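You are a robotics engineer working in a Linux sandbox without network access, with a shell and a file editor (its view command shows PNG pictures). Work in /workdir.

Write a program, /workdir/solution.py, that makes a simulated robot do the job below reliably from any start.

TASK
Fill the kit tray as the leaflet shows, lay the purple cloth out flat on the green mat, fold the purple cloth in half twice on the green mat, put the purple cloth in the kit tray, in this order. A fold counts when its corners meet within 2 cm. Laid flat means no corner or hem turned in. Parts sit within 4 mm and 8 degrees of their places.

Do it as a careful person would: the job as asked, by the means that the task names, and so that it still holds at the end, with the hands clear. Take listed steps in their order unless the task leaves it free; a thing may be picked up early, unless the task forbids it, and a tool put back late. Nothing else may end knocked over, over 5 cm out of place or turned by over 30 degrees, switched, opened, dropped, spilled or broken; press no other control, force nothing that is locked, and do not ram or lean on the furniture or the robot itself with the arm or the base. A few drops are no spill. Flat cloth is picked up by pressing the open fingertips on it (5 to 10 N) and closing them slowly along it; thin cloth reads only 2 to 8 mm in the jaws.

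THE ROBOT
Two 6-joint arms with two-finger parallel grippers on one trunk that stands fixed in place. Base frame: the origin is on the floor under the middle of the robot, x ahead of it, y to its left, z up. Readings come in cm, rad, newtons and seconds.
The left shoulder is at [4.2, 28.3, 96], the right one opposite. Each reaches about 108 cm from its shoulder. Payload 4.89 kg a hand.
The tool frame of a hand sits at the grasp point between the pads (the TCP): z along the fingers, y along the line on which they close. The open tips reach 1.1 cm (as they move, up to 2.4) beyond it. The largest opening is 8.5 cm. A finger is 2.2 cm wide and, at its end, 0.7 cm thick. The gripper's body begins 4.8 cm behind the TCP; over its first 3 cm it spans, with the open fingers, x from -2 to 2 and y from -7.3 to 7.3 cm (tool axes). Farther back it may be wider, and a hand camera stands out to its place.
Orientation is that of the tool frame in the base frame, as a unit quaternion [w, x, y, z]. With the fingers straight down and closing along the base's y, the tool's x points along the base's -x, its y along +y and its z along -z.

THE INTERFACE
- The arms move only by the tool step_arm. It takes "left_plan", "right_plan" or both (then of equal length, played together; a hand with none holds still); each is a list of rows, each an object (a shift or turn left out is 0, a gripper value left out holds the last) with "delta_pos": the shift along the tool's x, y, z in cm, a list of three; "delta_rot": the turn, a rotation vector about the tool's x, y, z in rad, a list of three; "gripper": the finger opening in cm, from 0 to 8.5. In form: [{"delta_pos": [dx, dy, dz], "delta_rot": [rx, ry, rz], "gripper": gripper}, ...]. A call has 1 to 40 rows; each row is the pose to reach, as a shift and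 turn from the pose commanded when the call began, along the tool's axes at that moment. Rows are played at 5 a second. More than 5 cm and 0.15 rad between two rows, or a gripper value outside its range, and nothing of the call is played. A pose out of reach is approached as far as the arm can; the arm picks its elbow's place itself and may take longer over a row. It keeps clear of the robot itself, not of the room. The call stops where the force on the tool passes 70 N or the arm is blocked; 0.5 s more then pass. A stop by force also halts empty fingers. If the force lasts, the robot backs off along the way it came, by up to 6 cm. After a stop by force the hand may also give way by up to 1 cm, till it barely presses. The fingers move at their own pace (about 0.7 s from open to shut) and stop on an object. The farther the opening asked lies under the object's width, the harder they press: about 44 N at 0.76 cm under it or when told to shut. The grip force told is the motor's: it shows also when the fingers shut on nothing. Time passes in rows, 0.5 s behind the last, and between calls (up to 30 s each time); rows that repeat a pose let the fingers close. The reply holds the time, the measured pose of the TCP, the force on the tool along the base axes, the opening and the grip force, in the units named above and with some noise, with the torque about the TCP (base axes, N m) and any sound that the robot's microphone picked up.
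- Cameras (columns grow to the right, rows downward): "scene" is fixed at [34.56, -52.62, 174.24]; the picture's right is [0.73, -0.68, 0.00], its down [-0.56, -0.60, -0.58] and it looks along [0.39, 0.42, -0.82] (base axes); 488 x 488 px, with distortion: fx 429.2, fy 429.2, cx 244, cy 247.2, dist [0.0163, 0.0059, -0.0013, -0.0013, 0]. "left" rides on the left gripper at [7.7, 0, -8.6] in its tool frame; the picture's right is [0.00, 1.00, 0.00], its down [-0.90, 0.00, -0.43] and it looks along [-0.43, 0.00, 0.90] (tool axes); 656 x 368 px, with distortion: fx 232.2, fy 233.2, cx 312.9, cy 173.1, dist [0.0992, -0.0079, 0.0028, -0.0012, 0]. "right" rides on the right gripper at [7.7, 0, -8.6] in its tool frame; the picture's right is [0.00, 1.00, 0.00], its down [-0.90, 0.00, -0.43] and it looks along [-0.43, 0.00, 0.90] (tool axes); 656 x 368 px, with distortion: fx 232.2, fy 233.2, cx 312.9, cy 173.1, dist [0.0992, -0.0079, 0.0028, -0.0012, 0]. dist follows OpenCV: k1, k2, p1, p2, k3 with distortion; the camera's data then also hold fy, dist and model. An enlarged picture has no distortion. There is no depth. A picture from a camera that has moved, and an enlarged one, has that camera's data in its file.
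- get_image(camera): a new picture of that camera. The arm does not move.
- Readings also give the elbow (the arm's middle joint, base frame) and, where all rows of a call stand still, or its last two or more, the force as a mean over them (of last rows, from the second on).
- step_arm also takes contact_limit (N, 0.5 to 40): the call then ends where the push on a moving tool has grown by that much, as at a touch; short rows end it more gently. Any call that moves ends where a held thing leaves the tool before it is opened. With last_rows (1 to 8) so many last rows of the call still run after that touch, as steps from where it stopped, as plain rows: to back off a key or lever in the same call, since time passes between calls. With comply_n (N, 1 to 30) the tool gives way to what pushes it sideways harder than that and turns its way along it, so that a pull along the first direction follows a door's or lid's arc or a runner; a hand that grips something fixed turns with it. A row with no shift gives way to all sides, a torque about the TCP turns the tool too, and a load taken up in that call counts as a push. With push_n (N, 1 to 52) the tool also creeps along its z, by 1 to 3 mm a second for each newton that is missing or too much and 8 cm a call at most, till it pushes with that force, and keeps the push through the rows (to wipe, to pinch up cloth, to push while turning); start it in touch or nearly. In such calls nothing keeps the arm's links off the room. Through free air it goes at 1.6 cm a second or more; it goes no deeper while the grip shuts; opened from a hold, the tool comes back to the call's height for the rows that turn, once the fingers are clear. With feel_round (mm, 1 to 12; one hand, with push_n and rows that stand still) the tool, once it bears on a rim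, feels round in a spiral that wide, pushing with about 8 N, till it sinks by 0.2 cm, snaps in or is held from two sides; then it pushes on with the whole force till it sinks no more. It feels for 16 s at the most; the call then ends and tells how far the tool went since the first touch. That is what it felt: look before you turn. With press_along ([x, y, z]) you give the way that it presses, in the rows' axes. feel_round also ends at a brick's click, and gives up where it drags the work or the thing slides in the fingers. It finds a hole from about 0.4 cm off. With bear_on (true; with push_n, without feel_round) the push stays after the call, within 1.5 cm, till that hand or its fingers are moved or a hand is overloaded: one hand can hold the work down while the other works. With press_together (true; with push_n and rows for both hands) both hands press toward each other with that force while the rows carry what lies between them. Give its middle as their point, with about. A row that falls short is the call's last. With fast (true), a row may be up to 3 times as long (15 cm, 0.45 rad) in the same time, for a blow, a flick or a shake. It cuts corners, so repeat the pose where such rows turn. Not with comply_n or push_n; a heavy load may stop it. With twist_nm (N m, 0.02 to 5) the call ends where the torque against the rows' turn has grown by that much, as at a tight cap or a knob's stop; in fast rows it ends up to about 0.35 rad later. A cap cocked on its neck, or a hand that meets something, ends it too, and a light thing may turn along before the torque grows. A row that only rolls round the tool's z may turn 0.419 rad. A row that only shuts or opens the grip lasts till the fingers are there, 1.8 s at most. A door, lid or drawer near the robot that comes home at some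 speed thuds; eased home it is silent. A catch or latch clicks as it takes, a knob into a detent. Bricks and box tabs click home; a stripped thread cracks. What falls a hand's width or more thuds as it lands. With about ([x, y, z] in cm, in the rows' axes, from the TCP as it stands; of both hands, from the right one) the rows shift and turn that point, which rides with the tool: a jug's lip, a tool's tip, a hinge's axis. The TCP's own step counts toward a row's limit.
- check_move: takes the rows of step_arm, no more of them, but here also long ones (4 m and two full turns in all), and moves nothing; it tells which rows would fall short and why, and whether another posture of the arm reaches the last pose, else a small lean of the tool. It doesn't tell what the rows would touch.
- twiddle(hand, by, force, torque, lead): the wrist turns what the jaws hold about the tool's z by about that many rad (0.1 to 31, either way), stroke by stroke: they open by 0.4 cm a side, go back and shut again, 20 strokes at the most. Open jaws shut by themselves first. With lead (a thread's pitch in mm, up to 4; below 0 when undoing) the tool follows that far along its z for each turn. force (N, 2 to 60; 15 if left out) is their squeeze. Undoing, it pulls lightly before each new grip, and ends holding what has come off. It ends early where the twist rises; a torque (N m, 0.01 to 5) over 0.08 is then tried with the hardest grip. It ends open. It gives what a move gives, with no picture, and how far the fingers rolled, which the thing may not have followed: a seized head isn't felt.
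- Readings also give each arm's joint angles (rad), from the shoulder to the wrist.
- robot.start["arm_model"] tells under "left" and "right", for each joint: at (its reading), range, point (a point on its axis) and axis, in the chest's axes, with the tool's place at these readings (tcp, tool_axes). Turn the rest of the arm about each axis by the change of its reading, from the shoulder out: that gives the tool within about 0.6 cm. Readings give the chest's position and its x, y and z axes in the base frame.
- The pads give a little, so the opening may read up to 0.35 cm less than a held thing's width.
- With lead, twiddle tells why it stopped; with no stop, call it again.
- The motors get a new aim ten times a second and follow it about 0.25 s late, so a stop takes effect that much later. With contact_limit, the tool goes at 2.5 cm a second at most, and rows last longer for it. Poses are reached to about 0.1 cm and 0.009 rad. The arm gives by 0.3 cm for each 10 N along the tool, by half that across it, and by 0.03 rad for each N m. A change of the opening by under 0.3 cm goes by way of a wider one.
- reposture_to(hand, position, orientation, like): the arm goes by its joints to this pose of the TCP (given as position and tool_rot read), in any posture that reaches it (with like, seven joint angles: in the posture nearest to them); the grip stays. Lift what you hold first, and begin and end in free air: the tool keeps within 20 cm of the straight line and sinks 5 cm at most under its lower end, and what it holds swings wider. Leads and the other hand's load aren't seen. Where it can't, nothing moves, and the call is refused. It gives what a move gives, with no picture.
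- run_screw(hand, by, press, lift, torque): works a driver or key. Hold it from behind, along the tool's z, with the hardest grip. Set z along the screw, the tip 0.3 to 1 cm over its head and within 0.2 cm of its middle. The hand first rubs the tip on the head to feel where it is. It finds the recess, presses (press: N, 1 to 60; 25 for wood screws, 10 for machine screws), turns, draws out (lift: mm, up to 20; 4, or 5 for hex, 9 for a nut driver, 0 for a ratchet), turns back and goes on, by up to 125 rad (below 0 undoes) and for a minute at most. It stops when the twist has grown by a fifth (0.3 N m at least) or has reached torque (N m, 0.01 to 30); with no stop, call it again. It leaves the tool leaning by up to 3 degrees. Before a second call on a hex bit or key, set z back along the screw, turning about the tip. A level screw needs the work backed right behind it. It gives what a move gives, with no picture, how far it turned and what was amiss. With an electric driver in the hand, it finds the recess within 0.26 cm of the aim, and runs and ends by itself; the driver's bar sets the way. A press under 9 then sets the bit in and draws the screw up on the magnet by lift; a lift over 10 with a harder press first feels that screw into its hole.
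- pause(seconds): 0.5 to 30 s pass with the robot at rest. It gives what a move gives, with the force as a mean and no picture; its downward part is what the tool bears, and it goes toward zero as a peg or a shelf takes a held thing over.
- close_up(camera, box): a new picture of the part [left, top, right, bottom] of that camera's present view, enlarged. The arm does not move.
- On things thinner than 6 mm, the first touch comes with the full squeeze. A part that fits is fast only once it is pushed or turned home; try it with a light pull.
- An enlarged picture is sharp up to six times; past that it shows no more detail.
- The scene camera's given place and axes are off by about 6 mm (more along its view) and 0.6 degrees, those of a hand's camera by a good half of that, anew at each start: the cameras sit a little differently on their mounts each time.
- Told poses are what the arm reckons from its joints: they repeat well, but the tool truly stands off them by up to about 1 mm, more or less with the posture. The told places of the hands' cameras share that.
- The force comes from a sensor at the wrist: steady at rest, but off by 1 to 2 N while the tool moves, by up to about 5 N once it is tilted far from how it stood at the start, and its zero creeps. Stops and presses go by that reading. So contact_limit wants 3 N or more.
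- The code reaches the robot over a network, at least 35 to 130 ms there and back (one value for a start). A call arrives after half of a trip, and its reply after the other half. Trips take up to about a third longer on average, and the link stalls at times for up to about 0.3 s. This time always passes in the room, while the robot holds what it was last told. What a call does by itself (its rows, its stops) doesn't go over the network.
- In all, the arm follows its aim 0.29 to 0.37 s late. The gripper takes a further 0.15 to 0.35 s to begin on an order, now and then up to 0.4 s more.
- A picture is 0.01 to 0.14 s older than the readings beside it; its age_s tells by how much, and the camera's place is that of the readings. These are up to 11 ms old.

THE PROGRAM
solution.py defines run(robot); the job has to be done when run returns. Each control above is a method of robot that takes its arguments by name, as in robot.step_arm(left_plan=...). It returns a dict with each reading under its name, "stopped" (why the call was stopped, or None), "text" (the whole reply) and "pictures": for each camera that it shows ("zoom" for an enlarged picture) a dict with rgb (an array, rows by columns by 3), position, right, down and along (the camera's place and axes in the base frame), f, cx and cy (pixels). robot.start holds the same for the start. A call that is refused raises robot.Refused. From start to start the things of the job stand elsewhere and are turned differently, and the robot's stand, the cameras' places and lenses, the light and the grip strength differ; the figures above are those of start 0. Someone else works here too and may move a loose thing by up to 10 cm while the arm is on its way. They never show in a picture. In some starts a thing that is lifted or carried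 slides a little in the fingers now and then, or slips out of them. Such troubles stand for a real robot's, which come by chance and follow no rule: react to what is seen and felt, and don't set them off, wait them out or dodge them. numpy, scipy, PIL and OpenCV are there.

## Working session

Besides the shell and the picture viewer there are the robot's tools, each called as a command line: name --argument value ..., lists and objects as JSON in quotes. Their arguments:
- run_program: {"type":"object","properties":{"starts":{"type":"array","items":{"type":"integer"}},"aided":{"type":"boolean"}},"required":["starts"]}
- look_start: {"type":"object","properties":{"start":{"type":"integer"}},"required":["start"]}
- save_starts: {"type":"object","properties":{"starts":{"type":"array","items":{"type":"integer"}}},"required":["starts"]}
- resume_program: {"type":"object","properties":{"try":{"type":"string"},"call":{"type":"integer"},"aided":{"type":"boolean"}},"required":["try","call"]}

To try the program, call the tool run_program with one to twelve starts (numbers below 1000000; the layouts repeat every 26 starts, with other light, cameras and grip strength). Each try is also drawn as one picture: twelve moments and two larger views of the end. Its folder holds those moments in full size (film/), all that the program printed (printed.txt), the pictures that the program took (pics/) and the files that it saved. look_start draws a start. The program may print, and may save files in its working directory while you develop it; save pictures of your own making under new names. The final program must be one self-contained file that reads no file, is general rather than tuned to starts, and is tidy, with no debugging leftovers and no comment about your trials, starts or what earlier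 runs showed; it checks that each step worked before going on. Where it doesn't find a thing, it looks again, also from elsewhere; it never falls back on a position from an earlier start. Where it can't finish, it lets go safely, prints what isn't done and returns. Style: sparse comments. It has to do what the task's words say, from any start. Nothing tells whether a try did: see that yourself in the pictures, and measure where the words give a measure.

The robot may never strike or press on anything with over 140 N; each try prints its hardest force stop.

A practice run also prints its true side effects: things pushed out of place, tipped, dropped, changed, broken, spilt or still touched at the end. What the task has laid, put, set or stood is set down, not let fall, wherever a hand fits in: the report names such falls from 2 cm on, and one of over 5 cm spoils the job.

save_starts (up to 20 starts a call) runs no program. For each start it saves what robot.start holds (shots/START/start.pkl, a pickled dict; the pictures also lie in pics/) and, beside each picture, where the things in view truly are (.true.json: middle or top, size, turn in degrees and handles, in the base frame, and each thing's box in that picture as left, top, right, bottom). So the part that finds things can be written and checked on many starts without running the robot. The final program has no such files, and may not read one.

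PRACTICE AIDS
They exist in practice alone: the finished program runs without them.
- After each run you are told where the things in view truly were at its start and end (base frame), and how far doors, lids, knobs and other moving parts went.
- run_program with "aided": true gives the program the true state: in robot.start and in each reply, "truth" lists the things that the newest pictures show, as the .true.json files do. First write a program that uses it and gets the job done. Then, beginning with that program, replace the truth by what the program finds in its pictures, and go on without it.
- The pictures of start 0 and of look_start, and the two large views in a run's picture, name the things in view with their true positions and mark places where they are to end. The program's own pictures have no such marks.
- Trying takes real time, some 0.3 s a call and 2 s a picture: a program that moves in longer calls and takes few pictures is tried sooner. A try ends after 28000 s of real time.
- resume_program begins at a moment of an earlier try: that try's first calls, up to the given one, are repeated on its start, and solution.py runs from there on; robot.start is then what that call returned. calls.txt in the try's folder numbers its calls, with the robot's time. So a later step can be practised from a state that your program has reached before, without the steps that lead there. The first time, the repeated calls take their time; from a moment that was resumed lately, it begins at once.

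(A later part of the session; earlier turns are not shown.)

```bash
cd /workdir && cat src/dbg.py src/see.py
```

```text
import time
T0 = time.time()
LOG = open('log.txt', 'w')
def truth(b, name):
    t = b.last['truth'] if b.last and any(x['name'] == name for x in b.last['truth']) else b.state['truth']
    return [x for x in t if x['name'] == name][0]
def log(*a):
    print(*a, file=LOG, flush=True)
def say(b, *a, hands=HANDS):
    s = b.state
    log(f"[{time.time()-T0:5.0f}|{s['time_s']:5.0f}]", *a, ('| STOP ' + s['stopped'].replace('out of reach, approached as far as the arm can', 'short').replace('the force on the tool changed by as much as was asked', 'touch').replace('stopped in ', '').split('; the commanded')[0][:130]) if s['stopped'] else '', *[f"| {h[0]} p{np.round(s[h+'_position'],1).tolist()} F{s[h+'_contact_force']} o{s[h+'_opening']} g{s[h+'_grip_force']}" for h in hands])
def zoom_at(b, cam, point, half):
    c = SCENE[0] if cam == 'scene' else b.picture(cam)
    px = c.project(point)
    rad = half * c.matrix[0, 0] / np.linalg.norm(point - c.position)
    h, w = c.rgb.shape[:2]
    x0 = np.clip(px[0] - rad, 0, max(w - 2 * rad, 0)); y0 = np.clip(px[1] - rad, 0, max(h - 2 * rad, 0))
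    b.last = b.robot.close_up(camera=cam, box=[int(v) for v in (x0, y0, min(x0 + 2 * rad, w), min(y0 + 2 * rad, h))])
    return Camera(b.last['pictures']['zoom'])
def ortho(c, centre, half, step=0.1, z=74.3):
    xs = centre[0] + np.arange(half, -half, -step); ys = centre[1] + np.arange(half, -half, -step)
    P = np.stack([*np.meshgrid(xs, ys, indexing='ij'), np.full((len(xs), len(ys)), z)], -1)
    px = c.project(P).astype(np.float32)
    return np.clip(cv2.remap(c.rgb, px[..., 0], px[..., 1], cv2.INTER_LINEAR), 0, 255).astype(np.uint8)
COUNT = [0]
def save(name, rgb):
    COUNT[0] += 1
    cv2.imwrite(f'v{COUNT[0]:02d}_{name}.png', np.ascontiguousarray(np.clip(rgb[:, :, ::-1], 0, 255).astype(np.uint8)))

ARM_MODEL = {'left': {'at': [0.12741, 0.29671, 0.0, 1.6146, 1.91236, 1.57115, 0.12741], 'range': [[-2.96706, 2.96706], [-1.65806, 1.95477], [0.0, 0.0], [0.03491, 2.86234], [-1.15192, 4.76475], [-2.96706, 2.96706], [-3.05433, 3.05433]], 'point': [[6.0, 42.0, 0.0], [4.25, 28.31, 0.0], [4.25, 28.31, 0.0], [18.24, 39.73, 40.64], [54.89, 35.03, 27.55], [53.28, 22.44, 27.55], [63.21, 21.17, 17.56]], 'axis': [[0.0, 0.0, -1.0], [0.127, 0.9919, 0.0], [0.0, 0.0, 0.0], [0.127, 0.9919, 0.0], [-0.127, -0.9919, 0.0], [0.9919, -0.127, 0.001], [-0.001, -0.0002, 1.0]], 'slides': [False, False, False, False, False, False, False], 'tcp': [63.22, 21.17, 3.36], 'tool_axes': [[-1.0, 0.0, -0.001], [0.0, 1.0, 0.0002], [0.001, 0.0002, -1.0]]}, 'right': {'at': [0.15324, 0.1789, 0.0, 1.77203, 1.95058, 1.57045, 0.15359], 'range': [[-2.96706, 2.96706], [-1.65806, 1.95477], [0.0, 0.0], [0.03491, 2.86234], [-1.15192, 4.76475], [-2.96706, 2.96706], [-3.05433, 3.05433]], 'point': [[6.0, -42.0, 0.0], [3.89, -28.36, 0.0], [3.89, -28.36, 0.0], [13.37, -40.15, 41.82], [49.34, -34.6, 27.28], [47.41, -22.05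, 27.28], [57.28, -20.52, 17.28]], 'axis': [[0.0, 0.0, 1.0], [-0.1526, 0.9883, 0.0], [0.0, 0.0, 0.0], [-0.1526, 0.9883, 0.0], [0.1526, -0.9883, 0.0], [-0.9883, -0.1526, 0.0004], [-0.0004, 0.0002, -1.0]], 'slides': [False, False, False, False, False, False, False], 'tcp': [57.28, -20.52, 3.07], 'tool_axes': [[-1.0, 0.0004, 0.0004], [0.0004, 1.0, 0.0002], [-0.0004, 0.0002, -1.0]]}}
SCENE = []
def prepare(robot):
    SCENE.append(Camera((robot.start if 'scene' in robot.start.get('pictures', {}) else robot.get_image(camera='scene'))['pictures']['scene']))
    if 'arm_model' not in robot.start:
        log('no arm model', list(robot.start))
        robot.start['arm_model'] = ARM_MODEL
    if 'left_position' not in robot.start:
        robot.start.update(robot.pause(seconds=0.5))
def draw_outline(c, o, centre, marks=(), own=(), half=30):
    im = ortho(c, centre, half)
    f = lambda p: (int((centre[1] + half - p[1]) * 10), int((centre[0] + half - p[0]) * 10))
    if o is not None:
        for p in o.points[::6]: cv2.circle(im, f(p), 0, (255, 255, 255), -1)
        for t in o.tips:
            cv2.line(im, f(t.point), f(t.point + 2 * t.inward), (255, 0, 0), 2)
            cv2.putText(im, '%d/%d' % (np.degrees(t.angle), np.degrees(t.close)), f(t.point - 2.0 * t.inward + [0, 3]), 0, 0.6, (255, 255, 255), 2)
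        cv2.putText(im, 'area %d' % o.area, (5, im.shape[0] - 8), 0, 0.8, (255, 255, 255), 2)
    for p in own: cv2.circle(im, f(p), 8, (255, 255, 0), 2)
    for p in marks: cv2.circle(im, f(p), 7, (0, 255, 255), -1)
    return im

def variant():
    import os
    for k in range(100):
        try:
            os.mkdir(f'/workdir/tmp/var/{k}'); log('variant', k); return k
        except FileExistsError:
            pass


NAMES = {'tray': 'kit tray', 'block': 'foam block', 'blue': 'blue spray bottle', 'green': 'green refill bottle', 'yellow': 'yellow swab tube', 'red': 'red lens brush'}
def versus(b, name, place):
    t = [x for x in (b.last or {}).get('truth', []) if x['name'] == NAMES[name] and 'centre' in x]
    s = f"{name} at {np.round(place.foot, 2).tolist()} yaw {np.degrees(place.yaw):.1f} tilt {np.degrees(np.arccos(min(1, place.axes[2, 2]))):.1f}" + ''.join(f" {k} {getattr(place, k):.2f}" for k in ('score', 'support') if hasattr(place, k))
    if t:
        t = t[0]
        s += f" | err {np.round(place([0, 0, t['size'][2] / 2]) - t['centre'], 2).tolist()} true tilt {t['tilt']}" + (f" yaw err {np.degrees(wrap(place.yaw - np.radians(t['yaw']))):.1f}" if name in ('tray', 'block') else '')
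    return s


MAT_SIZE = np.array([36.0, 36.0, 0.2])
TABLE_RGB = np.array([122.0, 100.0, 70.0])


def smooth(rgb, sigma=1.0):
    return cv2.GaussianBlur(rgb.astype(np.float32), (0, 0), sigma)


def tints(rgb):
    """Red and blue against green, as logarithms, and green itself."""
    r, g, b = np.moveaxis(np.asarray(rgb, float) + 4, -1, 0)
    return np.log(r / g), np.log(b / g), g


def is_mat(rgb):
    red, blue, _ = tints(rgb)
    return (red < -0.22) & (blue < -0.08) & (blue > -0.55)


def is_table(rgb):
    red, blue, _ = tints(rgb)
    return (red > 0.04) & (red < 0.42) & (blue < -0.17) & (blue > -0.62)


def white_balance(rgb):
    """Gains that give the table its usual colour."""
    image = smooth(rgb[:rgb.shape[0] // 2], 2)
    red, blue, _ = tints(image)
    table = (red > 0.04) & (red < 0.45) & (blue < red - 0.38) & (blue > red - 0.75)
    return TABLE_RGB / np.median(image[table], 0) if table.sum() > 500 else np.ones(3)


def sample(image, pixels):
    pixels = np.clip(pixels, -9, 9999).astype(np.float32)
    return cv2.remap(image, pixels[..., 0], pixels[..., 1], cv2.INTER_LINEAR, borderValue=(np.nan,) * 3)


def colours_at(camera, points):
    """The colours at points, and whether each is in view past the open fingers."""
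    colours, local = sample(camera.image, camera.project(points)), (points - camera.position) @ camera.axes
    across, down = np.abs(local[..., 0]) / np.maximum(local[..., 2], 1e-3), local[..., 1] / np.maximum(local[..., 2], 1e-3)
    free = (down < 0.14) | ((across < 0.3) & (down < 0.6)) | (across > 0.3 + 1.75 * down)
    return np.nan_to_num(colours), free & np.isfinite(colours).all(-1) & (across < 1.5)


class Place:
    """Where a thing is: the middle of its foot and its axes, or for a level thing its yaw."""

    def __init__(self, foot, axes=0.0):
        self.foot, self.axes = np.array(foot, float), axes if np.ndim(axes) else turn(axes * UP)
        self.yaw, self.upright = angle_of(self.axes[:, 0]), self.axes[2, 2] > 0.7

    def __call__(self, points):
        return self.foot + np.asarray(points, float) @ self.axes.T

    def local(self, points):
        return (np.asarray(points, float) - self.foot) @ self.axes

    def changed(self, shift, twist=(0, 0, 0)):
        return Place(self.foot + shift, turn(twist) @ self.axes)


def box_corners(size):
    return np.array([[x, y, z] for z in (0, 1) for x, y in ((-0.5, -0.5), (0.5, -0.5), (0.5, 0.5), (-0.5, 0.5))]) * size


def box_edges(size, spacing=0.5):
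    """For an eye in the box's frame: points of its silhouette, their tangents and ways out."""
    def edges(eye):
        corners, lines = box_corners(size), []
        facing = [np.cross(corners[k] - corners[k - 1 & 3], UP) @ (eye - corners[k]) > 0 for k in range(4)]
        for k in range(4):
            first, last = corners[[k - 1 & 3, k]] + size[2] * UP * (not facing[k])
            count = int(np.linalg.norm(last - first) / spacing)
            lines.append(np.column_stack([np.linspace(first, last, count + 2)[1:-1], np.tile(unit(last - first), (count, 1))]))
        return np.vstack(lines)
    return edges


def find_edges(camera, place, edges, span, slope, sides=None):
    """Local points, picture normals and the pixels at which their edges are seen within span (cm)."""
    lines = edges(place.local(camera.position))
    points = place(lines[:, :3])
    pixels = camera.project(points)
    along = camera.project(place(lines[:, :3] + 0.05 * lines[:, 3:])) - pixels
    normals = along[:, ::-1] * [-1, 1] / np.maximum(np.linalg.norm(along, axis=1, keepdims=True), 1e-9)
    reach = max(2.0, span * camera.matrix[0, 0] / np.linalg.norm(place.foot - camera.position))
    steps = np.arange(-reach - 4, reach + 4.01, 0.5)
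    profiles = sample(camera.image, pixels[:, None] + steps[:, None] * normals[:, None])
    seen = np.isfinite(profiles).all((1, 2)) & ((points - camera.position) @ camera.axes[:, 2] > 3)
    strength = slope(gaussian_filter1d(np.nan_to_num(profiles), 1.6, axis=1, order=1))
    rows, best = np.arange(len(pixels)), strength[:, 8:-8].argmax(1) + 8
    before, peak, after = (strength[rows, best + k] for k in (-1, 0, 1))
    offsets = steps[best] + 0.25 * (before - after) / np.minimum(before - 2 * peak + after, -1e-6)
    seen &= (peak > 1.0) & (peak >= before) & (peak >= after)
    if sides is not None:
        seen &= sides(np.nan_to_num(profiles[rows, best - 7]), np.nan_to_num(profiles[rows, best + 7]))
    return SimpleNamespace(points=lines[seen, :3], normals=normals[seen], pixels=(pixels + offsets[:, None] * normals)[seen], strength=peak[seen], tried=len(lines))


def misses(camera, place, found):
    return ((camera.project(place(found.points)) - found.pixels) * found.normals).sum(1)


def fit_place(cameras, place, edges, slope, loose=(2, 2, 0, 0, 0, 0.2), spans=(1.2, 0.5, 0.2), sides=None):
    """The place whose edges fit the pictures best; support tells the share of edges that were found there."""
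    start, loose = place, np.array(loose, float)
    change = np.zeros(6)
    for span in spans:
        found = [find_edges(camera, place, edges, span, slope, sides) for camera in cameras]
        scales = [np.linalg.norm(place.foot - camera.position) / camera.matrix[0, 0] for camera in cameras]

        def errors(values):
            moved = start.changed(*(values * loose).reshape(2, 3))
            return np.concatenate([scale * misses(camera, moved, seen) for camera, seen, scale in zip(cameras, found, scales)] + [0.02 * values])

        change = least_squares(errors, change, loss="cauchy", f_scale=0.15 * span).x
        place = start.changed(*(change * loose).reshape(2, 3))
    place.support = (np.abs(errors(change)[:-6]) < max(0.08, 0.7 * max(scales))).sum() / sum(seen.tried for seen in found)
    return place


def calibrate(views, mat):
    """The mat's place and each hand camera's error on its mount, from the mat's edges in views of (hand, camera)."""
    loose = np.array([5, 5, 5, 0.2] + ([0.35] * 3 + [0.007] * 3) * 2)
    edges, values = box_edges(MAT_SIZE, 0.7), np.zeros(16)

    def unpack(values):
        scaled = values * loose
        return mat.changed(scaled[:3], scaled[3] * UP), {"left": scaled[4:10], "right": scaled[10:]}

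    def errors(values):
        place, fixes = unpack(values)
        return np.concatenate([misses(camera.fixed(fixes[hand]), place, seen) for (hand, camera), seen in zip(views, found)] + [0.5 * values])

    for span, scale in ((2.2, 3.0), (1.0, 1.0), (0.4, 0.5)):
        place, fixes = unpack(values)
        found = [find_edges(camera.fixed(fixes[hand]), place, edges, span, lambda slope: slope @ [1, -0.8, 0], lambda inner, outer: is_mat(inner) & is_table(outer))
                 for hand, camera in views]
        values = least_squares(errors, values, loss="soft_l1", f_scale=scale).x
    place, fixes = unpack(values)
    place.error, place.count = np.median(np.abs(errors(values))), sum(len(seen.points) for seen in found)
    return place, fixes


class Map:
    """A level grid over the table, and pictures as seen on it from above."""

    def __init__(self, low, high, step=0.5):
        self.step = step
        self.points = np.stack(np.meshgrid(*[np.arange(first, last, step) for first, last in zip(low, high)], indexing="ij"), -1)

    def seen(self, camera, z):
        return colours_at(camera, np.concatenate([self.points, np.full(self.points.shape[:2] + (1,), z)], -1))

    def rectangle(self, camera, size, level, evidence):
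        """The likeliest place of a box, from evidence between -1 and 1 for each colour, with a score up to 1."""
        image, free = self.seen(camera, level + 0.65 * size[2])
        votes, half = (free * evidence(image)).astype(np.float32), np.ceil(np.linalg.norm(size[:2]) / 2 + 3)
        span = np.arange(-half, half + 0.01, self.step)
        grid, best = np.stack(np.meshgrid(span, span, indexing="ij"), -1), None
        for yaw in np.arange(0, np.pi, 0.06):
            beyond = (np.abs(grid @ turn(yaw * UP)[:2, :2]) - size[:2] / 2).max(-1)
            inner, ring = beyond < 0, (beyond > 0.5) & (beyond < 2.5)
            scores = cv2.filter2D(votes, -1, (0.6 * inner / inner.sum() - 0.4 * ring / ring.sum()).astype(np.float32), borderType=cv2.BORDER_CONSTANT)
            cell = np.unravel_index(scores.argmax(), scores.shape)
            if best is None or scores[cell] > best.score:
                best = Place(at(self.points[cell], level), yaw)
                best.score = scores[cell]
        return best


def guess_mat(camera):
    """The mat's rough place; its known size tells how far below the camera it lies."""
    mask = cv2.morphologyEx(is_mat(camera.image).astype(np.uint8), cv2.MORPH_OPEN, np.ones((3, 3), np.uint8))
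    contours = cv2.findContours(mask, cv2.RETR_EXTERNAL, cv2.CHAIN_APPROX_NONE)[0]
    if mask.sum() < 2000:
        return None
    corners = camera.on_level(max(contours, key=cv2.contourArea)[:, 0], camera.position[2] - 50)
    middle, sides, _ = cv2.minAreaRect(corners[:, :2].astype(np.float32))
    middle = camera.position + (at(middle, camera.position[2] - 50) - camera.position) * MAT_SIZE[0] / max(sides)
    mat = Map(middle[:2] - 32, middle[:2] + 32).rectangle(camera, MAT_SIZE, middle[2], lambda rgb: 1.0 * is_mat(rgb) - is_table(rgb))
    return Place(mat.foot, wrap(mat.yaw, np.pi / 2)) if mat.score > 0.5 else None


def table_edge(camera, mat):
    """How far ahead the table begins."""
    strip = Map(mat.foot[:2] - [45, 15], mat.foot[:2] + [-MAT_SIZE[0] / 2, 15], 0.25)
    image, free = strip.seen(camera, mat.foot[2])
    floor = (free & ~is_table(image) & ~is_mat(image)).mean(1) > 0.6
    floor = np.convolve(floor, np.ones(8), "full")[:len(floor)] == 8
    return strip.points[np.flatnonzero(floor)[-1] + 1, 0, 0] if floor[:-1].any() and not floor[-1] else mat.foot[0] - MAT_SIZE[0] / 2


def survey(body):
    """Find the mat and the table's edge, and learn each hand camera's colour cast and its error on its mount."""
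    mat = None
    for x, y in ((66, 22), (72, 8), (66, 36)):
        body.move({hand: [((x, y - 50 * (hand == "right"), 120), down_pose(0, 0.1), 8.5)] for hand in HANDS}, speed=24)
        views = []
        for hand in HANDS:
            camera = body.picture(hand)
            gains = white_balance(camera.rgb)
            body.gains[hand], camera.image = body.gains[hand] * gains, (camera.image * gains).astype(np.float32)
            views.append((hand, camera))
        mat = guess_mat(views[0][1]) or guess_mat(views[1][1])
        if mat is not None:
            break
    if mat is None:
        raise Stuck("the green mat was not found")
    body.go("right", REST["right"], down_pose(), speed=24)
    for hand in HANDS:
        for x, y, z, yaw, lean in ((-12, 2, 36, 0, 0.1), (-8, 0, 24, 1.4, 0), (-8, 0, 24, -1.4, 0), (-4, 0, 20, 0, 0.55), (-16, 0, 18, -0.4, -0.3), (-6, 0, 26, -2.3, 0.2)):
            body.go(hand, mat.foot + [x, OUTWARD[hand] * y, z], down_pose(OUTWARD[hand] * yaw, lean), speed=24)
            views.append((hand, body.picture(hand)))
        body.go(hand, REST[hand], down_pose(), speed=24)
    mat, body.fixes = calibrate(views, mat)
    if mat.count < 300 or mat.error > 1.0:
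        raise Stuck("the mat's edges were not made out")
    return mat, table_edge(views[0][1].fixed(body.fixes["left"]), mat)
```

```bash
cd /workdir && cat src/find.py
```

```text
TRAY_SIZE, BLOCK_SIZE = np.array([21.6, 28.0, 3.4]), np.array([20.7, 5.4, 4.2])
SLOT, DIVIDER, COMPARTMENT, FLOOR, HOLE_DEPTH = 10.88, 7.86, -3.02, 0.3, 2.5
PARTS = {
    "blue": SimpleNamespace(radius=1.5, body=6.0, band=2.0, top=(0.7, 9.7), hole=-7.6, tint=lambda red, blue: np.minimum(np.minimum(5 * (blue - red) - 0.4, 10 * blue + 0.6), -12 * red)),
    "green": SimpleNamespace(radius=1.5, body=6.0, band=2.0, top=(1.05, 8.3), hole=-2.2, tint=lambda red, blue: np.minimum(-5 * red - 0.25, -7 * blue - 2.8)),
    "yellow": SimpleNamespace(radius=1.2, body=5.8, band=5.2, top=(1.3, 7.2), hole=3.0, tint=lambda red, blue: np.minimum(-5 * blue - 3.5, 3.5 - 10 * np.abs(red - 0.25))),
    "red": SimpleNamespace(radius=1.2, body=4.5, band=4.0, top=(1.2, 7.9), hole=7.82, tint=lambda red, blue: 5 * red - 2.75),
}
TITLES = {"tray": "kit tray", "block": "foam block", "blue": "blue spray bottle", "green": "green refill bottle", "yellow": "yellow swab tube", "red": "red lens brush"}
SIZES = {"tray": TRAY_SIZE, "block": BLOCK_SIZE, **{name: np.array([2 * part.radius, 2 * part.radius, part.top[1]]) for name, part in PARTS.items()}}


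def arc(radius, z, middle, half, x=0.0):
    angles = middle + np.linspace(-half, half, int(12 * half) + 2)
    cos, sin = np.cos(angles), np.sin(angles)
    return np.column_stack([x + radius * cos, radius * sin, z + 0 * cos, -sin, cos, 0 * cos])


def part_edges(name, up_to):
    """The outline of a part's foot, flanks and lid, up to a height."""
    part = PARTS[name]

    def edges(eye):
        toward, half = angle_of(eye), np.arccos(min(part.radius / np.linalg.norm(eye[:2]), 0.95))
        lines = [arc(part.radius, 0.03, toward + np.pi * (eye[2] < 0), 0.9 * half)]
        for side in (1, -1):
            lines.append([[*(part.radius * heading(toward + side * half))[:2], z, 0, 0, side] for z in np.arange(0.3, part.body - 0.2, 0.25)])
        if name != "red":
            lines.append(arc(part.top[0] - 0.02, part.top[1] - 0.02, toward + np.pi * (eye[2] > part.top[1]), 1.5))
        lines = np.vstack(lines)
        return lines[lines[:, 2] <= up_to]
    return edges


def block_edges(holes=PARTS, outer=True):
    def edges(eye):
        rings = [arc(PARTS[name].radius + 0.07, BLOCK_SIZE[2], 0, 3.05, PARTS[name].hole) for name in holes]
        return np.vstack(rings + [box_edges(BLOCK_SIZE)(eye)] * outer)
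    return edges


def divider_line(eye):
    return np.array([[x, DIVIDER + 0.12 * side, TRAY_SIZE[2], -side, 0, 0] for x in np.arange(-9, 9, 0.5) for side in (1, -1)])


def any_step(slope):
    return np.linalg.norm(slope, axis=-1)


def brighter_out(slope):
    return 2 * slope[..., 0]


def less_blue_out(slope):
    return -slope[..., 2]


def is_dark(rgb):
    red, blue, green = tints(rgb)
    return (np.abs(red) < 0.22) & (blue > -0.21) & (blue < 0.25) & (green < 0.72 * TABLE_RGB[1])


def is_white(rgb):
    red, blue, green = tints(rgb)
    return (np.abs(red) < 0.14) & (blue > -0.24) & (blue < 0.15) & (green > 0.66 * TABLE_RGB[1])


def colour_of(name, rgb):
    return np.clip(PARTS[name].tint(*tints(rgb)[:2]), 0, 1)


def spot_part(area, camera, name, level, tray, axes):
    """The likeliest place of a part along one of the axes: its colour where it belongs, none beside it, its lid on top."""
    part, radius = PARTS[name], PARTS[name].radius
    image, free = area.seen(camera, level + 1.0)
    near = cv2.dilate((free & (colour_of(name, image) > 0.5)).astype(np.uint8), np.ones((int(5 / area.step),) * 2, np.uint8)) > 0
    if tray is not None:
        near &= np.abs((np.abs((area.points - tray.foot[:2]) @ tray.axes[:2, :2]) - TRAY_SIZE[:2] / 2).max(-1)) > 0.8
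    cells, best = np.flatnonzero(near)[:20000], None
    if not len(cells):
        return None
    own = [(radius, 0, z) for z in np.linspace(0.7, part.band, 3)]
    own += [(*(1.25 * heading(angle))[:2], 6.35) for angle in (-1.0, -0.3, 0.3, 1.0)] if part.band < 3 else [(0.8 * radius, side * 0.6 * radius, part.band / 2) for side in (1, -1)]
    marks = np.array(own + [(radius + 0.4, 0, -0.7), (0, radius + 0.8, 1.5), (0, -radius - 0.8, 1.5), (0, 0, part.top[1] - 0.4)])
    for axis in axes:
        feet = np.column_stack([area.points.reshape(-1, 2)[cells], np.full(len(cells), level + radius * (1 - axis[2]))])
        across = np.cross(axis, camera.position - feet)
        across /= np.linalg.norm(across, axis=1, keepdims=True)
        colours, free = colours_at(camera, feet[:, None] + marks[:, :1] * np.cross(across, axis)[:, None] + marks[:, 1:2] * across[:, None] + marks[:, 2:] * axis)
        colour, lid, scores = free * colour_of(name, colours), colours[:, -1], np.zeros(near.shape, np.float32)
        scores.flat[cells] = 0.75 * (colour[:, :-4].mean(1) - colour[:, -4:].mean(1)) + 0.25 * (free[:, -1] & (is_dark(lid) | (is_white(lid) & (name != "red"))))
        rank = cv2.GaussianBlur(scores, (0, 0), 0.25 / area.step).flat[cells]
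        if best is None or rank.max() > best.rank:
            best = Place(feet[rank.argmax()], turn(np.pi / 2 * np.cross(UP, axis)))
            best.rank, best.score = rank.max(), scores.flat[cells[rank.argmax()]]
    return best


def spot(camera, name, level, low, high, tray=None, fallen=False):
    """Rough places that a thing may have within a part of the table, the likeliest first."""
    if name == "tray":
        places = [Map(low, high).rectangle(camera, TRAY_SIZE, level, lambda rgb: np.where(is_table(rgb) | is_mat(rgb), -1.0, 0.6 + 0.4 * is_white(rgb)))]
    elif name == "block":
        places = [Map(low, high).rectangle(camera, BLOCK_SIZE, level, lambda rgb: 2.0 * is_dark(rgb) - 1)]
    else:
        ways = [[UP]] + [[heading(angle) for angle in np.arange(0, 6.2, 0.2)]] * fallen
        places = [spot_part(Map(low, high, 0.25), camera, name, level, tray, axes) for axes in ways]
    return sorted((place for place in places if place is not None and place.score > 0.6), key=lambda place: -place.score)


def overlap(tray, mat):
    """How far the tray reaches over the mat's right edge."""
    return tray(box_corners(TRAY_SIZE))[:4, 1].max() - (mat.foot[1] - MAT_SIZE[1] / 2)


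def resting(tray, mat):
    """The tray as it rests on the table, and on the mat's edge where it reaches over that."""
    tray = Place(at(tray.foot, mat.foot[2]), tray.yaw)
    half, over = tray(box_corners(TRAY_SIZE))[:, 1].max() - tray.foot[1], overlap(tray, mat)
    slope = MAT_SIZE[2] / max(2 * half - over, half) * (over > 0)
    return tray.changed(slope * half * UP, (slope, 0, 0))


def fit_tray(camera, place, mat, spans=(1.5, 0.6, 0.2)):
    for span in spans:
        place = fit_place([camera], resting(place, mat), box_edges(TRAY_SIZE), any_step, spans=(span,), sides=lambda inner, outer: is_table(outer) | is_mat(outer))
    return place


def fit_block(cameras, place, holes=PARTS, loose=(1, 1, 0, 0, 0, 0.1), spans=(0.4, 0.15), outer=True):
    return fit_place(cameras, place, block_edges(holes, outer), brighter_out, loose, spans)


def fit_part(camera, place, name, up_to=np.inf, spans=(0.7, 0.3, 0.12)):
    return fit_place([camera], place, part_edges(name, up_to), any_step, (2, 2, 0, 0, 0, 0 if place.upright else 0.3), spans)


def shows_part(camera, place, name):
    """Whether a part's colour is seen on its upper half at a place."""
    part, toward = PARTS[name], angle_of(place.local(camera.position))
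    rings = ((1.3, 6.25), (1.2, 6.5)) if part.band < 3 else ((part.radius, part.band - 0.8), (part.radius, part.band))
    points = np.array([arc(radius, z, toward, 0.8)[:, :3] for radius, z in rings])
    return colour_of(name, np.nan_to_num(sample(camera.image, camera.project(place(points))))).mean() > 0.5


def measure(camera, name, rough, mat):
    """The exact place of a thing on the table, from its rough one."""
    if name == "tray":
        place = fit_tray(camera, rough, mat)
        turns = [fit_tray(camera, place.changed(0, half * UP), mat, (0.2,)) for half in (0, np.pi)]
        return max(turns, key=lambda turned: find_edges(camera, turned, divider_line, 0.25, less_blue_out).strength.sum())
    if name == "block":
        place = fit_place([camera], rough, box_edges(BLOCK_SIZE), brighter_out, spans=(1.5, 0.6, 0.2))
        return max((fit_block([camera], place.changed(shift * place.axes[:, 0], half * UP)) for shift in (-0.8, 0, 0.8) for half in (0, np.pi)), key=lambda fitted: fitted.support)
    return fit_part(camera, rough, name)
```

```bash
cd /workdir && cat src/kit.py
```

```text
PART_GRIP, BLOCK_GRIP, WALL_GRIP = 5.6, 4.4, 4.0
HOVER = {"tray": 30.0}


def hand_shape(width):
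    """Rows of x, y, z and radius, in the tool's frame, that cover the hand at an opening; the pads come first."""
    half, tip = width / 2, np.sqrt(5.7 ** 2 - (width / 2 - 0.5) ** 2) - 3.3
    finger = [(x, half + 0.35, tip - z, 0.45) for x in (-0.7, 0.7) for z in (0.4, 1.6, 2.8)]
    finger += [(0, half + 1.3, tip - 4.4, 1.4), (0, half / 2 + 3.4, -4.5, 1.6), (0, 4.3 + width / 10, -7, 2.2), (0, 1.5, -7, 2.2)]
    return np.array([(x, side * y, z, radius) for x, y, z, radius in finger for side in (1, -1)] + [(7.9, 0, -9.5, 2.2), (0, 0, -11, 4.0), (0, 0, -15, 5.5)])


def thing_shape(name):
    size = SIZES[name]
    if name in PARTS:
        return np.array([[0, 0, z, size[0] / 2] for z in np.linspace(1.5, size[2] - 1, 4)])
    corners = box_corners(size)[:4]
    return np.array([[*point[:2], 2.0, 0.0] for k in range(4) for point in np.linspace(corners[k - 1], corners[k], 16)])


def placed(shape, position, rot):
    return np.column_stack([position + shape[:, :3] @ rot.T, shape[:, 3]])


def moved_with(position, rot, start, end):
    """A pose after it has gone along with a thing from one place to another."""
    change = end.axes @ start.axes.T
    return end.foot + change @ (position - start.foot), change @ rot


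def distances(name, place, points):
    size, local = SIZES[name], place.local(points)
    if name in PARTS:
        beside = np.linalg.norm(local[:, :2], axis=1) - size[0] / 2
    else:
        beside = np.linalg.norm(np.maximum(np.abs(local[:, :2]) - size[:2] / 2, 0), axis=1)
    if name == "tray":
        beside = np.maximum(beside, 10.5 - np.abs(local[:, :2] - [0, COMPARTMENT]).max(1))
    return np.hypot(np.maximum(beside, 0), np.maximum(np.abs(local[:, 2] - size[2] / 2) - size[2] / 2, 0))


class Kit:
    """The right hand's work on the tray, the foam block and the parts."""

    def __init__(self, body, mat, edge):
        self.body, self.reach, self.mat, self.level, self.edge = body, body.reach["right"], mat, mat.foot[2], edge
        self.area = [edge, mat.foot[1] - 85], [edge + 55, mat.foot[1] + 25]
        self.places, self.packed, self.fallen, self.home, self.in_hand = {}, [], set(), None, None

    def pose(self):
        return self.body.p("right"), self.body.r("right")

    def go(self, position=None, rot=None, grip=None, **options):
        return self.body.go("right", position, rot, grip, **options)

    def open(self, width):
        self.body.step(right_plan=[{"gripper": float(width)}])

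    def reaches(self, position, rot):
        return abs(pose_angles(rot)[0]) < 2.7 and all(self.reach.allows(position + z * UP, rot) for z in (0, 8))

    def room(self, spheres, besides=()):
        """The least distance from spheres to the things whose places are known."""
        return min([(distances(name, place, spheres[:, :3]) - spheres[:, 3]).min() for name, place in self.places.items() if name not in besides] + [np.inf])

    def hand_room(self, position, rot, width, besides):
        spheres = placed(hand_shape(width), position, rot)
        return min(self.room(spheres, besides), (spheres[12:, 2] - spheres[12:, 3]).min() - self.level)

    def rise(self):
        position = self.pose()[0]
        if position[2] < self.level + 17:
            self.go(at(position, self.level + 18))

    def hover(self, point, height):
        yaw = self.reach.bearing(point)
        position = at(point[:2] - 3 * heading(yaw)[:2], self.level + height)
        while self.reach.leaning(position, yaw, most=0.5) is None:
            position = position - 2 * heading(yaw)
        self.rise()
        self.go(position, self.reach.leaning(position, yaw), 8.5, speed=24)

    def loose(self):
        return [name for name in ("block", *PARTS) if name not in self.packed]

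    def note(self, name, place):
        """Note a thing's place; what is packed goes along with the tray."""
        if name == "tray":
            for packed in self.packed:
                self.places[packed] = Place(*moved_with(self.places[packed].foot, self.places[packed].axes, self.places["tray"], place))
        self.places[name] = place

    def scan(self, names):
        """Take a picture; gives it, and the rough places that it shows for the things."""
        camera, seen = self.body.picture("right"), {}
        for name in names:
            places = spot(camera, name, self.level, *self.area, self.places.get("tray"), name in self.fallen)
            if places:
                seen[name] = places
                log('   scan', versus(self.body, name, places[0]))  #DBG
                if name not in self.places or (name != "tray" and np.linalg.norm(places[0].foot - self.places[name].foot) > 2):
                    self.places[name] = places[0]
        return camera, seen

    def search(self, names, first=0):
        """Look over the table from one lookout after another until the things have been seen."""
        seen = {}
        for x, y in np.roll([(8, -36), (25, -54), (9, -62), (23, -20)], -first, 0):
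            self.hover(np.array([self.edge + x, self.mat.foot[1] + y]), 44)
            seen.update(self.scan(names)[1])
            if len(seen) == len(names):
                break
        return seen

    def locate(self, name, others=()):
        """A thing's exact place, from a picture above it; if it is no longer there it is searched for."""
        rough = self.places.get(name)
        for attempt in range(6):
            rough = rough or self.search([name], attempt).get(name, [None])[0]
            if rough is not None:
                self.hover(rough(SIZES[name][2] / 2 * UP), HOVER.get(name, 20.0))
                camera, seen = self.scan(dict.fromkeys([name, *others]))
                if name in seen and all(np.linalg.norm(place.foot - rough.foot) > 6 for place in seen[name]):
                    rough = seen[name][0]
                    continue
                place = max((measure(camera, name, place, self.mat) for place in seen.get(name, [rough])), key=lambda place: place.support)
                say(self.body, 'locate', versus(self.body, name, place), hands=[])  #DBG
                if place.support > 0.55:
                    self.note(name, place)
                    return place
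            rough = None
            self.fallen.add(name)
        raise Stuck(f"the {TITLES[name]} was not found")

    def target(self, name):
        """Where the leaflet has a thing, by the places of the tray and of the block in it."""
        if name == "block":
            return Place(self.places["tray"]([0, SLOT, FLOOR]), self.places["tray"].axes)
        return Place(self.places["block"]([PARTS[name].hole, 0, BLOCK_SIZE[2] - HOLE_DEPTH]), self.places["block"].axes)

    def grip_poses(self, name, place):
        """(cost, lean, position, orientation) of the ways to take a thing that the arm reaches."""
        bearing = self.reach.bearing(place.foot)
        if not place.upright:
            for half in (0, np.pi):
                for lean in np.arange(-0.9, 0.5, 0.15):
                    rot = down_pose(wrap(angle_of(place.axes[:, 2]) + half), lean)
                    position = at(place([0, 0, 3.2]), place.foot[2] - PARTS[name].radius + 0.4) - tip_offset(rot)
                    if self.reaches(position, rot):
                        yield 0.5 * abs(lean), lean, position, rot
            return
        if name == "block":
            ways = [(place([offset, 0, BLOCK_GRIP]), wrap(place.yaw + half), 0.15 * abs(offset)) for offset in np.arange(-8, 8.1, 2) for half in (0, np.pi)]
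        else:
            ways = [(place([0, 0, PART_GRIP]), bearing + off, 0.0) for off in np.arange(-2.1, 2.11, 0.15)]
        for position, yaw, cost in ways:
            for lean in np.arange(0, 0.8, 0.04):
                rot = place.axes @ turn(-place.yaw * UP) @ down_pose(yaw, lean, yaw + np.pi * (np.cos(yaw - bearing) < 0))
                if self.reaches(position, rot):
                    yield cost + 4 * lean + 0.25 * abs(wrap(yaw - bearing)), lean, position, rot
                    break

    def grips(self, name, place):
        """The ways to take a thing at a place for which the hand has room, the best first."""
        found = []
        for cost, lean, position, rot in self.grip_poses(name, place):
            view = self.room(np.column_stack([np.linspace(place.foot + 2 * UP, position + rot @ [7.7, 0, -16], 9)[1:5], np.zeros(4)]), [name])
            for spare in (1.0, 0.6):
                width = SIZES[name][1] + 2 * spare
                room = self.hand_room(position, rot, width, [name])
                if room > 0.1:
                    found.append(SimpleNamespace(cost=cost + 2 * max(1.5 - room, 0) + 0.4 * max(1.5 - view, 0) - spare, position=position, rot=rot, width=width, lean=lean))
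                    break
        return sorted(found, key=lambda grip: grip.cost)

    def direct_grip(self, name, place):
        """The best upright grip with which a thing can go straight to its place in the tray, or None."""
        for grip in self.grips(name, place) if place.upright else ():
            if grip.lean == 0 and (name in PARTS or self.reaches(*moved_with(grip.position, grip.rot, place, self.target(name)))):
                return grip
        return None

    def free_spots(self, name, place, margin):
        """Points of the bare table within easy reach, the nearest to a thing first."""
        points = [np.array([x, y, self.level]) for x in np.arange(self.edge + 6, self.edge + 38, 3.0) for y in self.mat.foot[1] - np.arange(22, 72, 3.0)]
        points = [point for point in points if self.reach.allows(point + 14 * UP, down_pose(), 2.0) and self.room(np.array([[*(point + UP), 0]]), [name]) > margin]
        tray = self.places["tray"]
        return sorted((point for point in points if (np.abs(tray.local(point))[:2] > TRAY_SIZE[:2] / 2).any()), key=lambda point: np.linalg.norm(point - place.foot))

    def stages(self, name, place, point):
        """The places at a point of the table that bring a thing a step nearer to being packed, the best first."""
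        if name == "block":
            return [Place(point, place.yaw + yaw) for yaw in (0, 0.6, -0.6, 1.2, -1.2)]
        if place.upright:
            return [Place(point, place.axes)]
        stood = turn(np.pi / 2 * unit(np.cross(place.axes[:, 2], UP))) @ place.axes
        return [Place(point, turn((self.reach.bearing(point) + off - angle_of(place.axes[:, 2])) * UP) @ stood) for off in (0, 0.6, -0.6)]

    def staging(self, name, place):
        """A grip for a thing that cannot go straight to the tray, and a free place from which it can."""
        grips = self.grips(name, place)
        for margin in (7.0, 4.5, 2.5) if grips else ():
            for point in self.free_spots(name, place, margin + 1.5)[:40]:
                for stage in self.stages(name, place, point):
                    shape = placed(thing_shape(name), stage.foot, stage.axes)
                    if shape[:, 0].min() < self.edge + 3 or self.room(shape, [name]) < margin:
                        continue
                    for grip in grips:
                        end = moved_with(grip.position, grip.rot, place, stage)
                        if end[1][2, 2] < -0.55 and self.reaches(*end) and self.hand_room(*end, grip.width, [name]) > 1:
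                            if self.direct_grip(name, stage):
                                return grip, stage
                            break
        if not place.upright:
            for point in self.free_spots(name, place, 11)[:60]:
                for side in (1.2, -1.2):
                    stage = place.changed(point + PARTS[name].radius * UP - place.foot, (self.reach.bearing(point) + side - angle_of(place.axes[:, 2])) * UP)
                    for grip in grips:
                        end = moved_with(grip.position, grip.rot, place, stage)
                        if self.reaches(*end) and self.hand_room(*end, grip.width, [name]) > 1 and any(later.lean < -0.8 and later.rot[:, 2] @ stage.axes[:, 2] < 0 for later in self.grips(name, stage)):
                            return grip, stage
        raise Stuck(f"no way was found to take the {TITLES[name]}")

    def look_closely(self, name, place, spans, up_to=np.inf):
        camera = self.body.close_up("right", place(box_corners(SIZES[name] + 2)))
        place = fit_block([camera], place, spans=spans) if name == "block" else fit_part(camera, place, name, up_to, spans)
        say(self.body, 'close look', versus(self.body, name, place), hands=[])  #DBG
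        return place

    def pick(self, name, grip):
        """Take a thing, looking again on the way down; False if it has moved or is not in the fingers."""
        planned = self.places[name]
        say(self.body, 'grip', np.round(np.degrees([pose_angles(grip.rot)[0], grip.lean])), round(grip.cost, 2), grip.width, hands=[])  #DBG
        self.go(at(grip.position, self.level + 19), grip.rot, grip.width, speed=24)
        self.go(at(grip.position, self.level + 14))
        place = self.look_closely(name, planned, (0.6, 0.3, 0.12))
        if place.support < 0.45:
            return False
        position, rot = moved_with(grip.position, grip.rot, planned, place)
        self.go(at(position, self.level + 13.5), rot)
        if self.go(position, speed=12, contact_limit=4):
            say(self.body, 'barred', hands=['right'])  #DBG
            return False
        last = self.look_closely(name, place, (0.4, 0.15), 3.0 if place.upright else np.inf)
        if last.support < 0.35 or np.linalg.norm(last.foot - place.foot) > 0.6:
            return False
        self.open(0)
        say(self.body, 'gripped', hands=['right'])  #DBG
        if not self.holds(name):
            self.open(grip.width)
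            return False
        self.places[name], (position, rot) = place, self.pose()
        centred = rot.T @ (place.foot - position) * [1, 0, 1]
        self.in_hand = centred, rot.T @ place.axes
        return True

    def holds(self, name):
        return abs(self.body.opening("right") - SIZES[name][1]) < 0.6

    def carried(self):
        position, rot = self.pose()
        return Place(position + rot @ self.in_hand[0], rot @ self.in_hand[1])

    def look_at_held(self, name, also=np.zeros((0, 3))):
        """Measure how the thing sits in the fingers; gives the picture."""
        expected = self.carried()
        camera = self.body.close_up("right", np.vstack([expected(box_corners(SIZES[name] + [1, 1, 0])), also]))
        if name == "block":
            place = fit_block([camera], expected, loose=(1, 1, 1, 0.1, 0.1, 0.05), spans=(0.8, 0.4, 0.2, 0.1))
        else:
            place = fit_part(camera, expected, name, 3.0, (0.8, 0.25, 0.1))
        position, rot = self.pose()
        say(self.body, 'held', versus(self.body, name, place), 'moved', np.round(rot.T @ (place.foot - expected.foot), 2), np.round(np.degrees(rot.T @ turn_vector(place.axes @ expected.axes.T)), 1), hands=[])  #DBG
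        if place.support > 0.45:
            self.in_hand = rot.T @ (place.foot - position), rot.T @ place.axes
        return camera

    def bring(self, name, place, height, **options):
        """Move the held thing to so high over a place."""
        position, rot = moved_with(*self.pose(), self.carried(), place)
        stopped = self.go(position + height * (place.axes[:, 2] if place.upright else UP), rot, **options)
        if not self.holds(name):
            say(self.body, 'SLIPPED', hands=['right'])  #DBG
            raise Slipped
        return stopped

    def bring_over(self, name, place):
        """Lift the held thing clear of what lies on its way, and carry it over a place."""
        start = self.carried()
        way = np.linspace(start.foot, place.foot, 30)[:, :2]
        near = [other for other in self.places if other != name and np.linalg.norm(way - self.places[other].foot[:2], axis=1).min() < 9 + (SIZES[name][0] + SIZES[other][0]) / 2]
        top = max([self.level + 4.5] + [self.places[other].foot[2] + SIZES[other][2] for other in near]) + (2.0 if start.upright else 5.0)
        self.bring(name, start, max(top - start.foot[2], 0), speed=12)
        self.bring(name, place, top - place.foot[2], speed=16)

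    def release(self, name):
        self.open(SIZES[name][1] + 1.4)
        self.go(at(self.pose()[0], self.level + 15), speed=12)

    def set_down(self, name, place):
        self.bring_over(name, place)
        if name == "block":
            self.look_at_held(name)
        if not self.bring(name, place, 2.5, speed=12, contact_limit=4):
            self.bring(name, place, -1.5, speed=2, contact_limit=3)
        say(self.body, 'set down', np.round(self.carried().foot, 2), hands=['right'])  #DBG
        self.places[name] = place
        self.release(name)

    def feel_in(self, name, place, force):
        """Feel round for the opening on whose rim the held thing stands; gives its height over its place."""
        self.body.step(right_plan=[{}] * 3, push_n=force, feel_round=4)
        say(self.body, 'felt', np.round(place.local(self.carried().foot), 2), hands=['right'])  #DBG
        if not self.holds(name):
            raise Slipped
        return place.local(self.carried().foot)[2]

    def insert_block(self):
        slot = self.target("block")
        self.bring_over("block", slot)
        self.bring("block", slot, 5.0, speed=10, contact_limit=4)
        self.look_at_held("block")
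        tray = fit_tray(self.body.picture("right"), self.places["tray"], self.mat, (0.5,))
        say(self.body, 'check', versus(self.body, 'tray', tray), hands=[])  #DBG
        self.bring("block", slot, 4.2, speed=6)
        self.bring("block", slot, 4.0)
        lowest = max(TRAY_SIZE[2] - FLOOR + 2.1 - self.in_hand[0][2], -0.3)
        self.bring("block", slot, lowest, speed=2, contact_limit=4)
        height = slot.local(self.carried().foot)[2]
        say(self.body, 'lowered', round(height, 2), hands=['right'])  #DBG
        return height < 1.6 or self.feel_in("block", slot, 8) < 1.6

    def hole_for(self, name):
        """The part's hole, turned so that the fingers close across the block."""
        hole = self.target(name)
        along = self.reach.bearing(hole.foot) + wrap(hole.yaw - self.reach.bearing(hole.foot), np.pi)
        return Place(hole.foot, hole.axes @ turn((self.carried().yaw + along - pose_angles(self.pose()[1])[0] - hole.yaw) * UP))

    def insert_part(self, name):
        hole = self.hole_for(name)
        self.bring_over(name, hole)
        self.bring(name, hole, HOLE_DEPTH + 2.8, speed=10, contact_limit=4)
        camera = self.look_at_held(name, hole(box_corners(np.array([8, 8, HOLE_DEPTH]))[4:]))
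        block = fit_block([camera], self.places["block"], self.loose(), (1, 1, 0, 0, 0, 0.01), (0.4, 0.2, 0.08))
        say(self.body, 'hole', versus(self.body, 'block', block), np.round(block.foot - self.places['block'].foot, 2), hands=[])  #DBG
        if block.support < 0.15:
            return False
        self.places["block"] = block
        hole = self.hole_for(name)
        self.bring(name, hole, HOLE_DEPTH + 1.3, speed=6, contact_limit=4)
        self.bring(name, hole, HOLE_DEPTH + 1.1, contact_limit=4)
        self.bring(name, hole, -0.8, speed=2, contact_limit=4)
        height = hole.local(self.carried().foot)[2]
        say(self.body, 'lowered', round(height, 2), hands=['right'])  #DBG
        return height < 0.6 or self.feel_in(name, hole, 10) < 1.3

    def confirm(self, name):
        """Whether the pictures show a thing in its place in the tray."""
        self.places[name] = target = self.target(name)
        if name in PARTS:
            camera = self.body.close_up("right", target(box_corners(SIZES[name] + 2)))
            say(self.body, 'confirm', shows_part(camera, target, name), versus(self.body, name, target), hands=[])  #DBG
            return shows_part(camera, target, name)
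        cameras = []
        for side in (-7, 7):
            self.hover(target.foot + side * heading(self.reach.bearing(target.foot) + np.pi / 2), 22)
            cameras.append(self.body.close_up("right", target(box_corners(BLOCK_SIZE + 2))))
        self.places[name] = place = fit_block(cameras, target, loose=(1, 1, 0.5, 0, 0, 0.1), spans=(0.5, 0.25, 0.1), outer=False)
        say(self.body, 'confirm', versus(self.body, name, place), np.round(target.local(place.foot), 2), hands=[])  #DBG
        return place.support > 0.5 and np.abs(target.local(place.foot)).max() < 0.6

    def pack(self, name):
        for _ in range(10):
            place = self.locate(name, self.loose())
            grip, stage = self.direct_grip(name, place), None
            if grip is None:
                grip, stage = self.staging(name, place)
            try:
                if not self.pick(name, grip):
                    continue
                if stage is not None:
                    self.set_down(name, stage)
                elif self.insert_block() if name == "block" else self.insert_part(name):
                    self.release(name)
                    if self.confirm(name):
                        return self.packed.append(name)
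                else:
                    self.set_down(name, Place(*moved_with(self.carried().foot, self.carried().axes, Place(*self.pose()), Place(grip.position, grip.rot))))
                    self.ready_tray()
            except Slipped:
                self.fallen.add(name)
                del self.places[name]
                self.rise()
                self.body.robot.pause(seconds=2)
        raise Stuck(f"the {TITLES[name]} is not in its place")

    def fill(self):
        self.search(["tray", *self.loose()])
        self.ready_tray()
        self.pack("block")
        while self.loose():
            if any(name not in self.places for name in self.loose()):
                self.search(self.loose())
            self.pack(min(self.loose(), key=lambda name: min([grip.cost for grip in self.grips(name, self.places[name])] + [50]) if name in self.places else 99))

    def ready_tray(self):
        """Find the tray, and pull it nearer if its holes would lie beyond the upright hand's reach."""
        tray = self.locate("tray", self.loose())
        for shift in sorted((np.array([x, y, 0]) for x in np.arange(-18, 0.1) for y in np.arange(-10, 4.1)), key=np.linalg.norm):
            if all(self.reach.allows(tray([x, SLOT, 13.5]) + shift, down_pose(), 1.5 if shift.any() else 0.3) for x in (-7.6, 7.82)):
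                outline = placed(thing_shape("tray"), tray.foot + shift, tray.axes)
                if not shift.any():
                    return
                if outline[:, 0].min() > self.edge - 3 and self.room(outline, ["tray", *self.packed]) > 1.5:
                    return self.move_tray(tray.changed(shift))
        raise Stuck("the tray is out of reach")

    def tray_stations(self, tray, goal, outward):
        """(place, lift) on the tray's way; to get on to the mat, the wall facing outward leads with a corner and is lifted."""
        stations = [(resting(goal, self.mat), 0.0)]
        if overlap(tray, self.mat) > 1 or overlap(goal, self.mat) < -1:
            return stations
        for swing in (0, 0.25, -0.25):
            entry = Place(goal.foot, tray.yaw + swing)
            corners = box_corners(TRAY_SIZE)[:4]
            ahead, own = entry(corners)[:, 1], corners @ heading(outward) > 0
            if ahead[own].max() > ahead[~own].max() + 4.2:
                entry = entry.changed([0, -max(overlap(entry, self.mat) - 2.5, 0), 0])
                return [(tray, 1.2), (entry, 1.2), (resting(entry, self.mat), 0.0)] + stations
        return None

    def wall_grip(self, tray, goal):
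        """The best grip on a wall of the tray's large compartment, and the hand's poses from there to the goal."""
        walls = [((x, 0.11 - TRAY_SIZE[1] / 2), -np.pi / 2) for x in (0, -4, 4, -8, 8)]
        walls += [((side * (TRAY_SIZE[0] / 2 - 0.11), y), np.pi * (side < 0)) for side in (1, -1) for y in (2, -2, -6, -10)]
        found, way = [], unit(goal.foot - tray.foot)
        for point, outward in walls:
            stations = self.tray_stations(tray, goal, outward)
            for yaw in wrap(tray.yaw + outward + np.array([1, -1]) * np.pi / 2) if stations else ():
                for lean in (0, 0.15, 0.3):
                    rot = down_pose(yaw, lean, yaw + np.pi * (np.cos(yaw - self.reach.bearing(tray.foot)) < 0))
                    position = tray([*point, WALL_GRIP - TIP]) - TIP * rot[:, 2]
                    poses = [(position, rot)] + [moved_with(position, rot, tray, place.changed(lift * UP)) for place, lift in stations]
                    room = min(self.hand_room(position, rot, 2.6, ["tray"]), self.hand_room(*poses[-1], 2.6, ["tray", *self.packed]))
                    if room > 0.5 and all(self.reaches(*pose) for pose in poses):
                        lever = abs(np.cross(position - tray([0, 2, 0]), way)[2])
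                        found.append((0.05 * lever - way @ heading(tray.yaw + outward) + 0.1 * abs(yaw) + 3 * lean + max(2 - room, 0), poses))
                        break
        if not found:
            raise Stuck("no wall of the tray can be taken")
        return min(found, key=lambda grip: grip[0])[1]

    def move_tray(self, goal):
        """Take the tray by a wall and slide it to a place on the table."""
        for _ in range(5):
            tray = self.places["tray"]
            if np.linalg.norm(goal.foot - tray.foot) < 1.2 and abs(wrap(goal.yaw - tray.yaw)) < 0.12:
                return
            (position, rot), *poses = self.wall_grip(tray, goal)
            say(self.body, 'wall', np.round(tray.local(position), 1), round(np.degrees(pose_angles(rot)[0])), len(poses), hands=[])  #DBG
            self.go(at(position, self.level + 20), rot, 2.6, speed=24)
            self.go(position + 11 * UP)
            if not self.go(position, contact_limit=4):
                self.open(0)
                say(self.body, 'wall gripped', hands=['right'])  #DBG
                if self.body.opening("right") > 0.1:
                    self.home = self.home or tray
                    self.body.move({"right": [(*pose, None) for pose in poses]}, speed=2.5, contact_limit=15)
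                    say(self.body, 'wall moved', hands=['right'])  #DBG
                    self.note("tray", resting(Place(*moved_with(tray.foot, tray.axes, Place(position, rot), Place(*self.pose()))), self.mat))
                self.open(2.6)
            self.locate("tray")
        raise Stuck("the tray could not be moved")

    def aside(self, tray):
        corners = tray(box_corners(TRAY_SIZE)) - tray.foot
        return Place([self.edge + 3 - corners[:, 0].min(), min(self.mat.foot[1] - 32, -22) - corners[:, 1].max(), self.level], tray.yaw)

    def clear_mat(self):
        """Slide the tray aside so that the cloth has room."""
        self.move_tray(self.aside(self.locate("tray")))

    def put_tray_back(self):
        self.locate("tray")
        self.move_tray(self.home or self.places["tray"])
```

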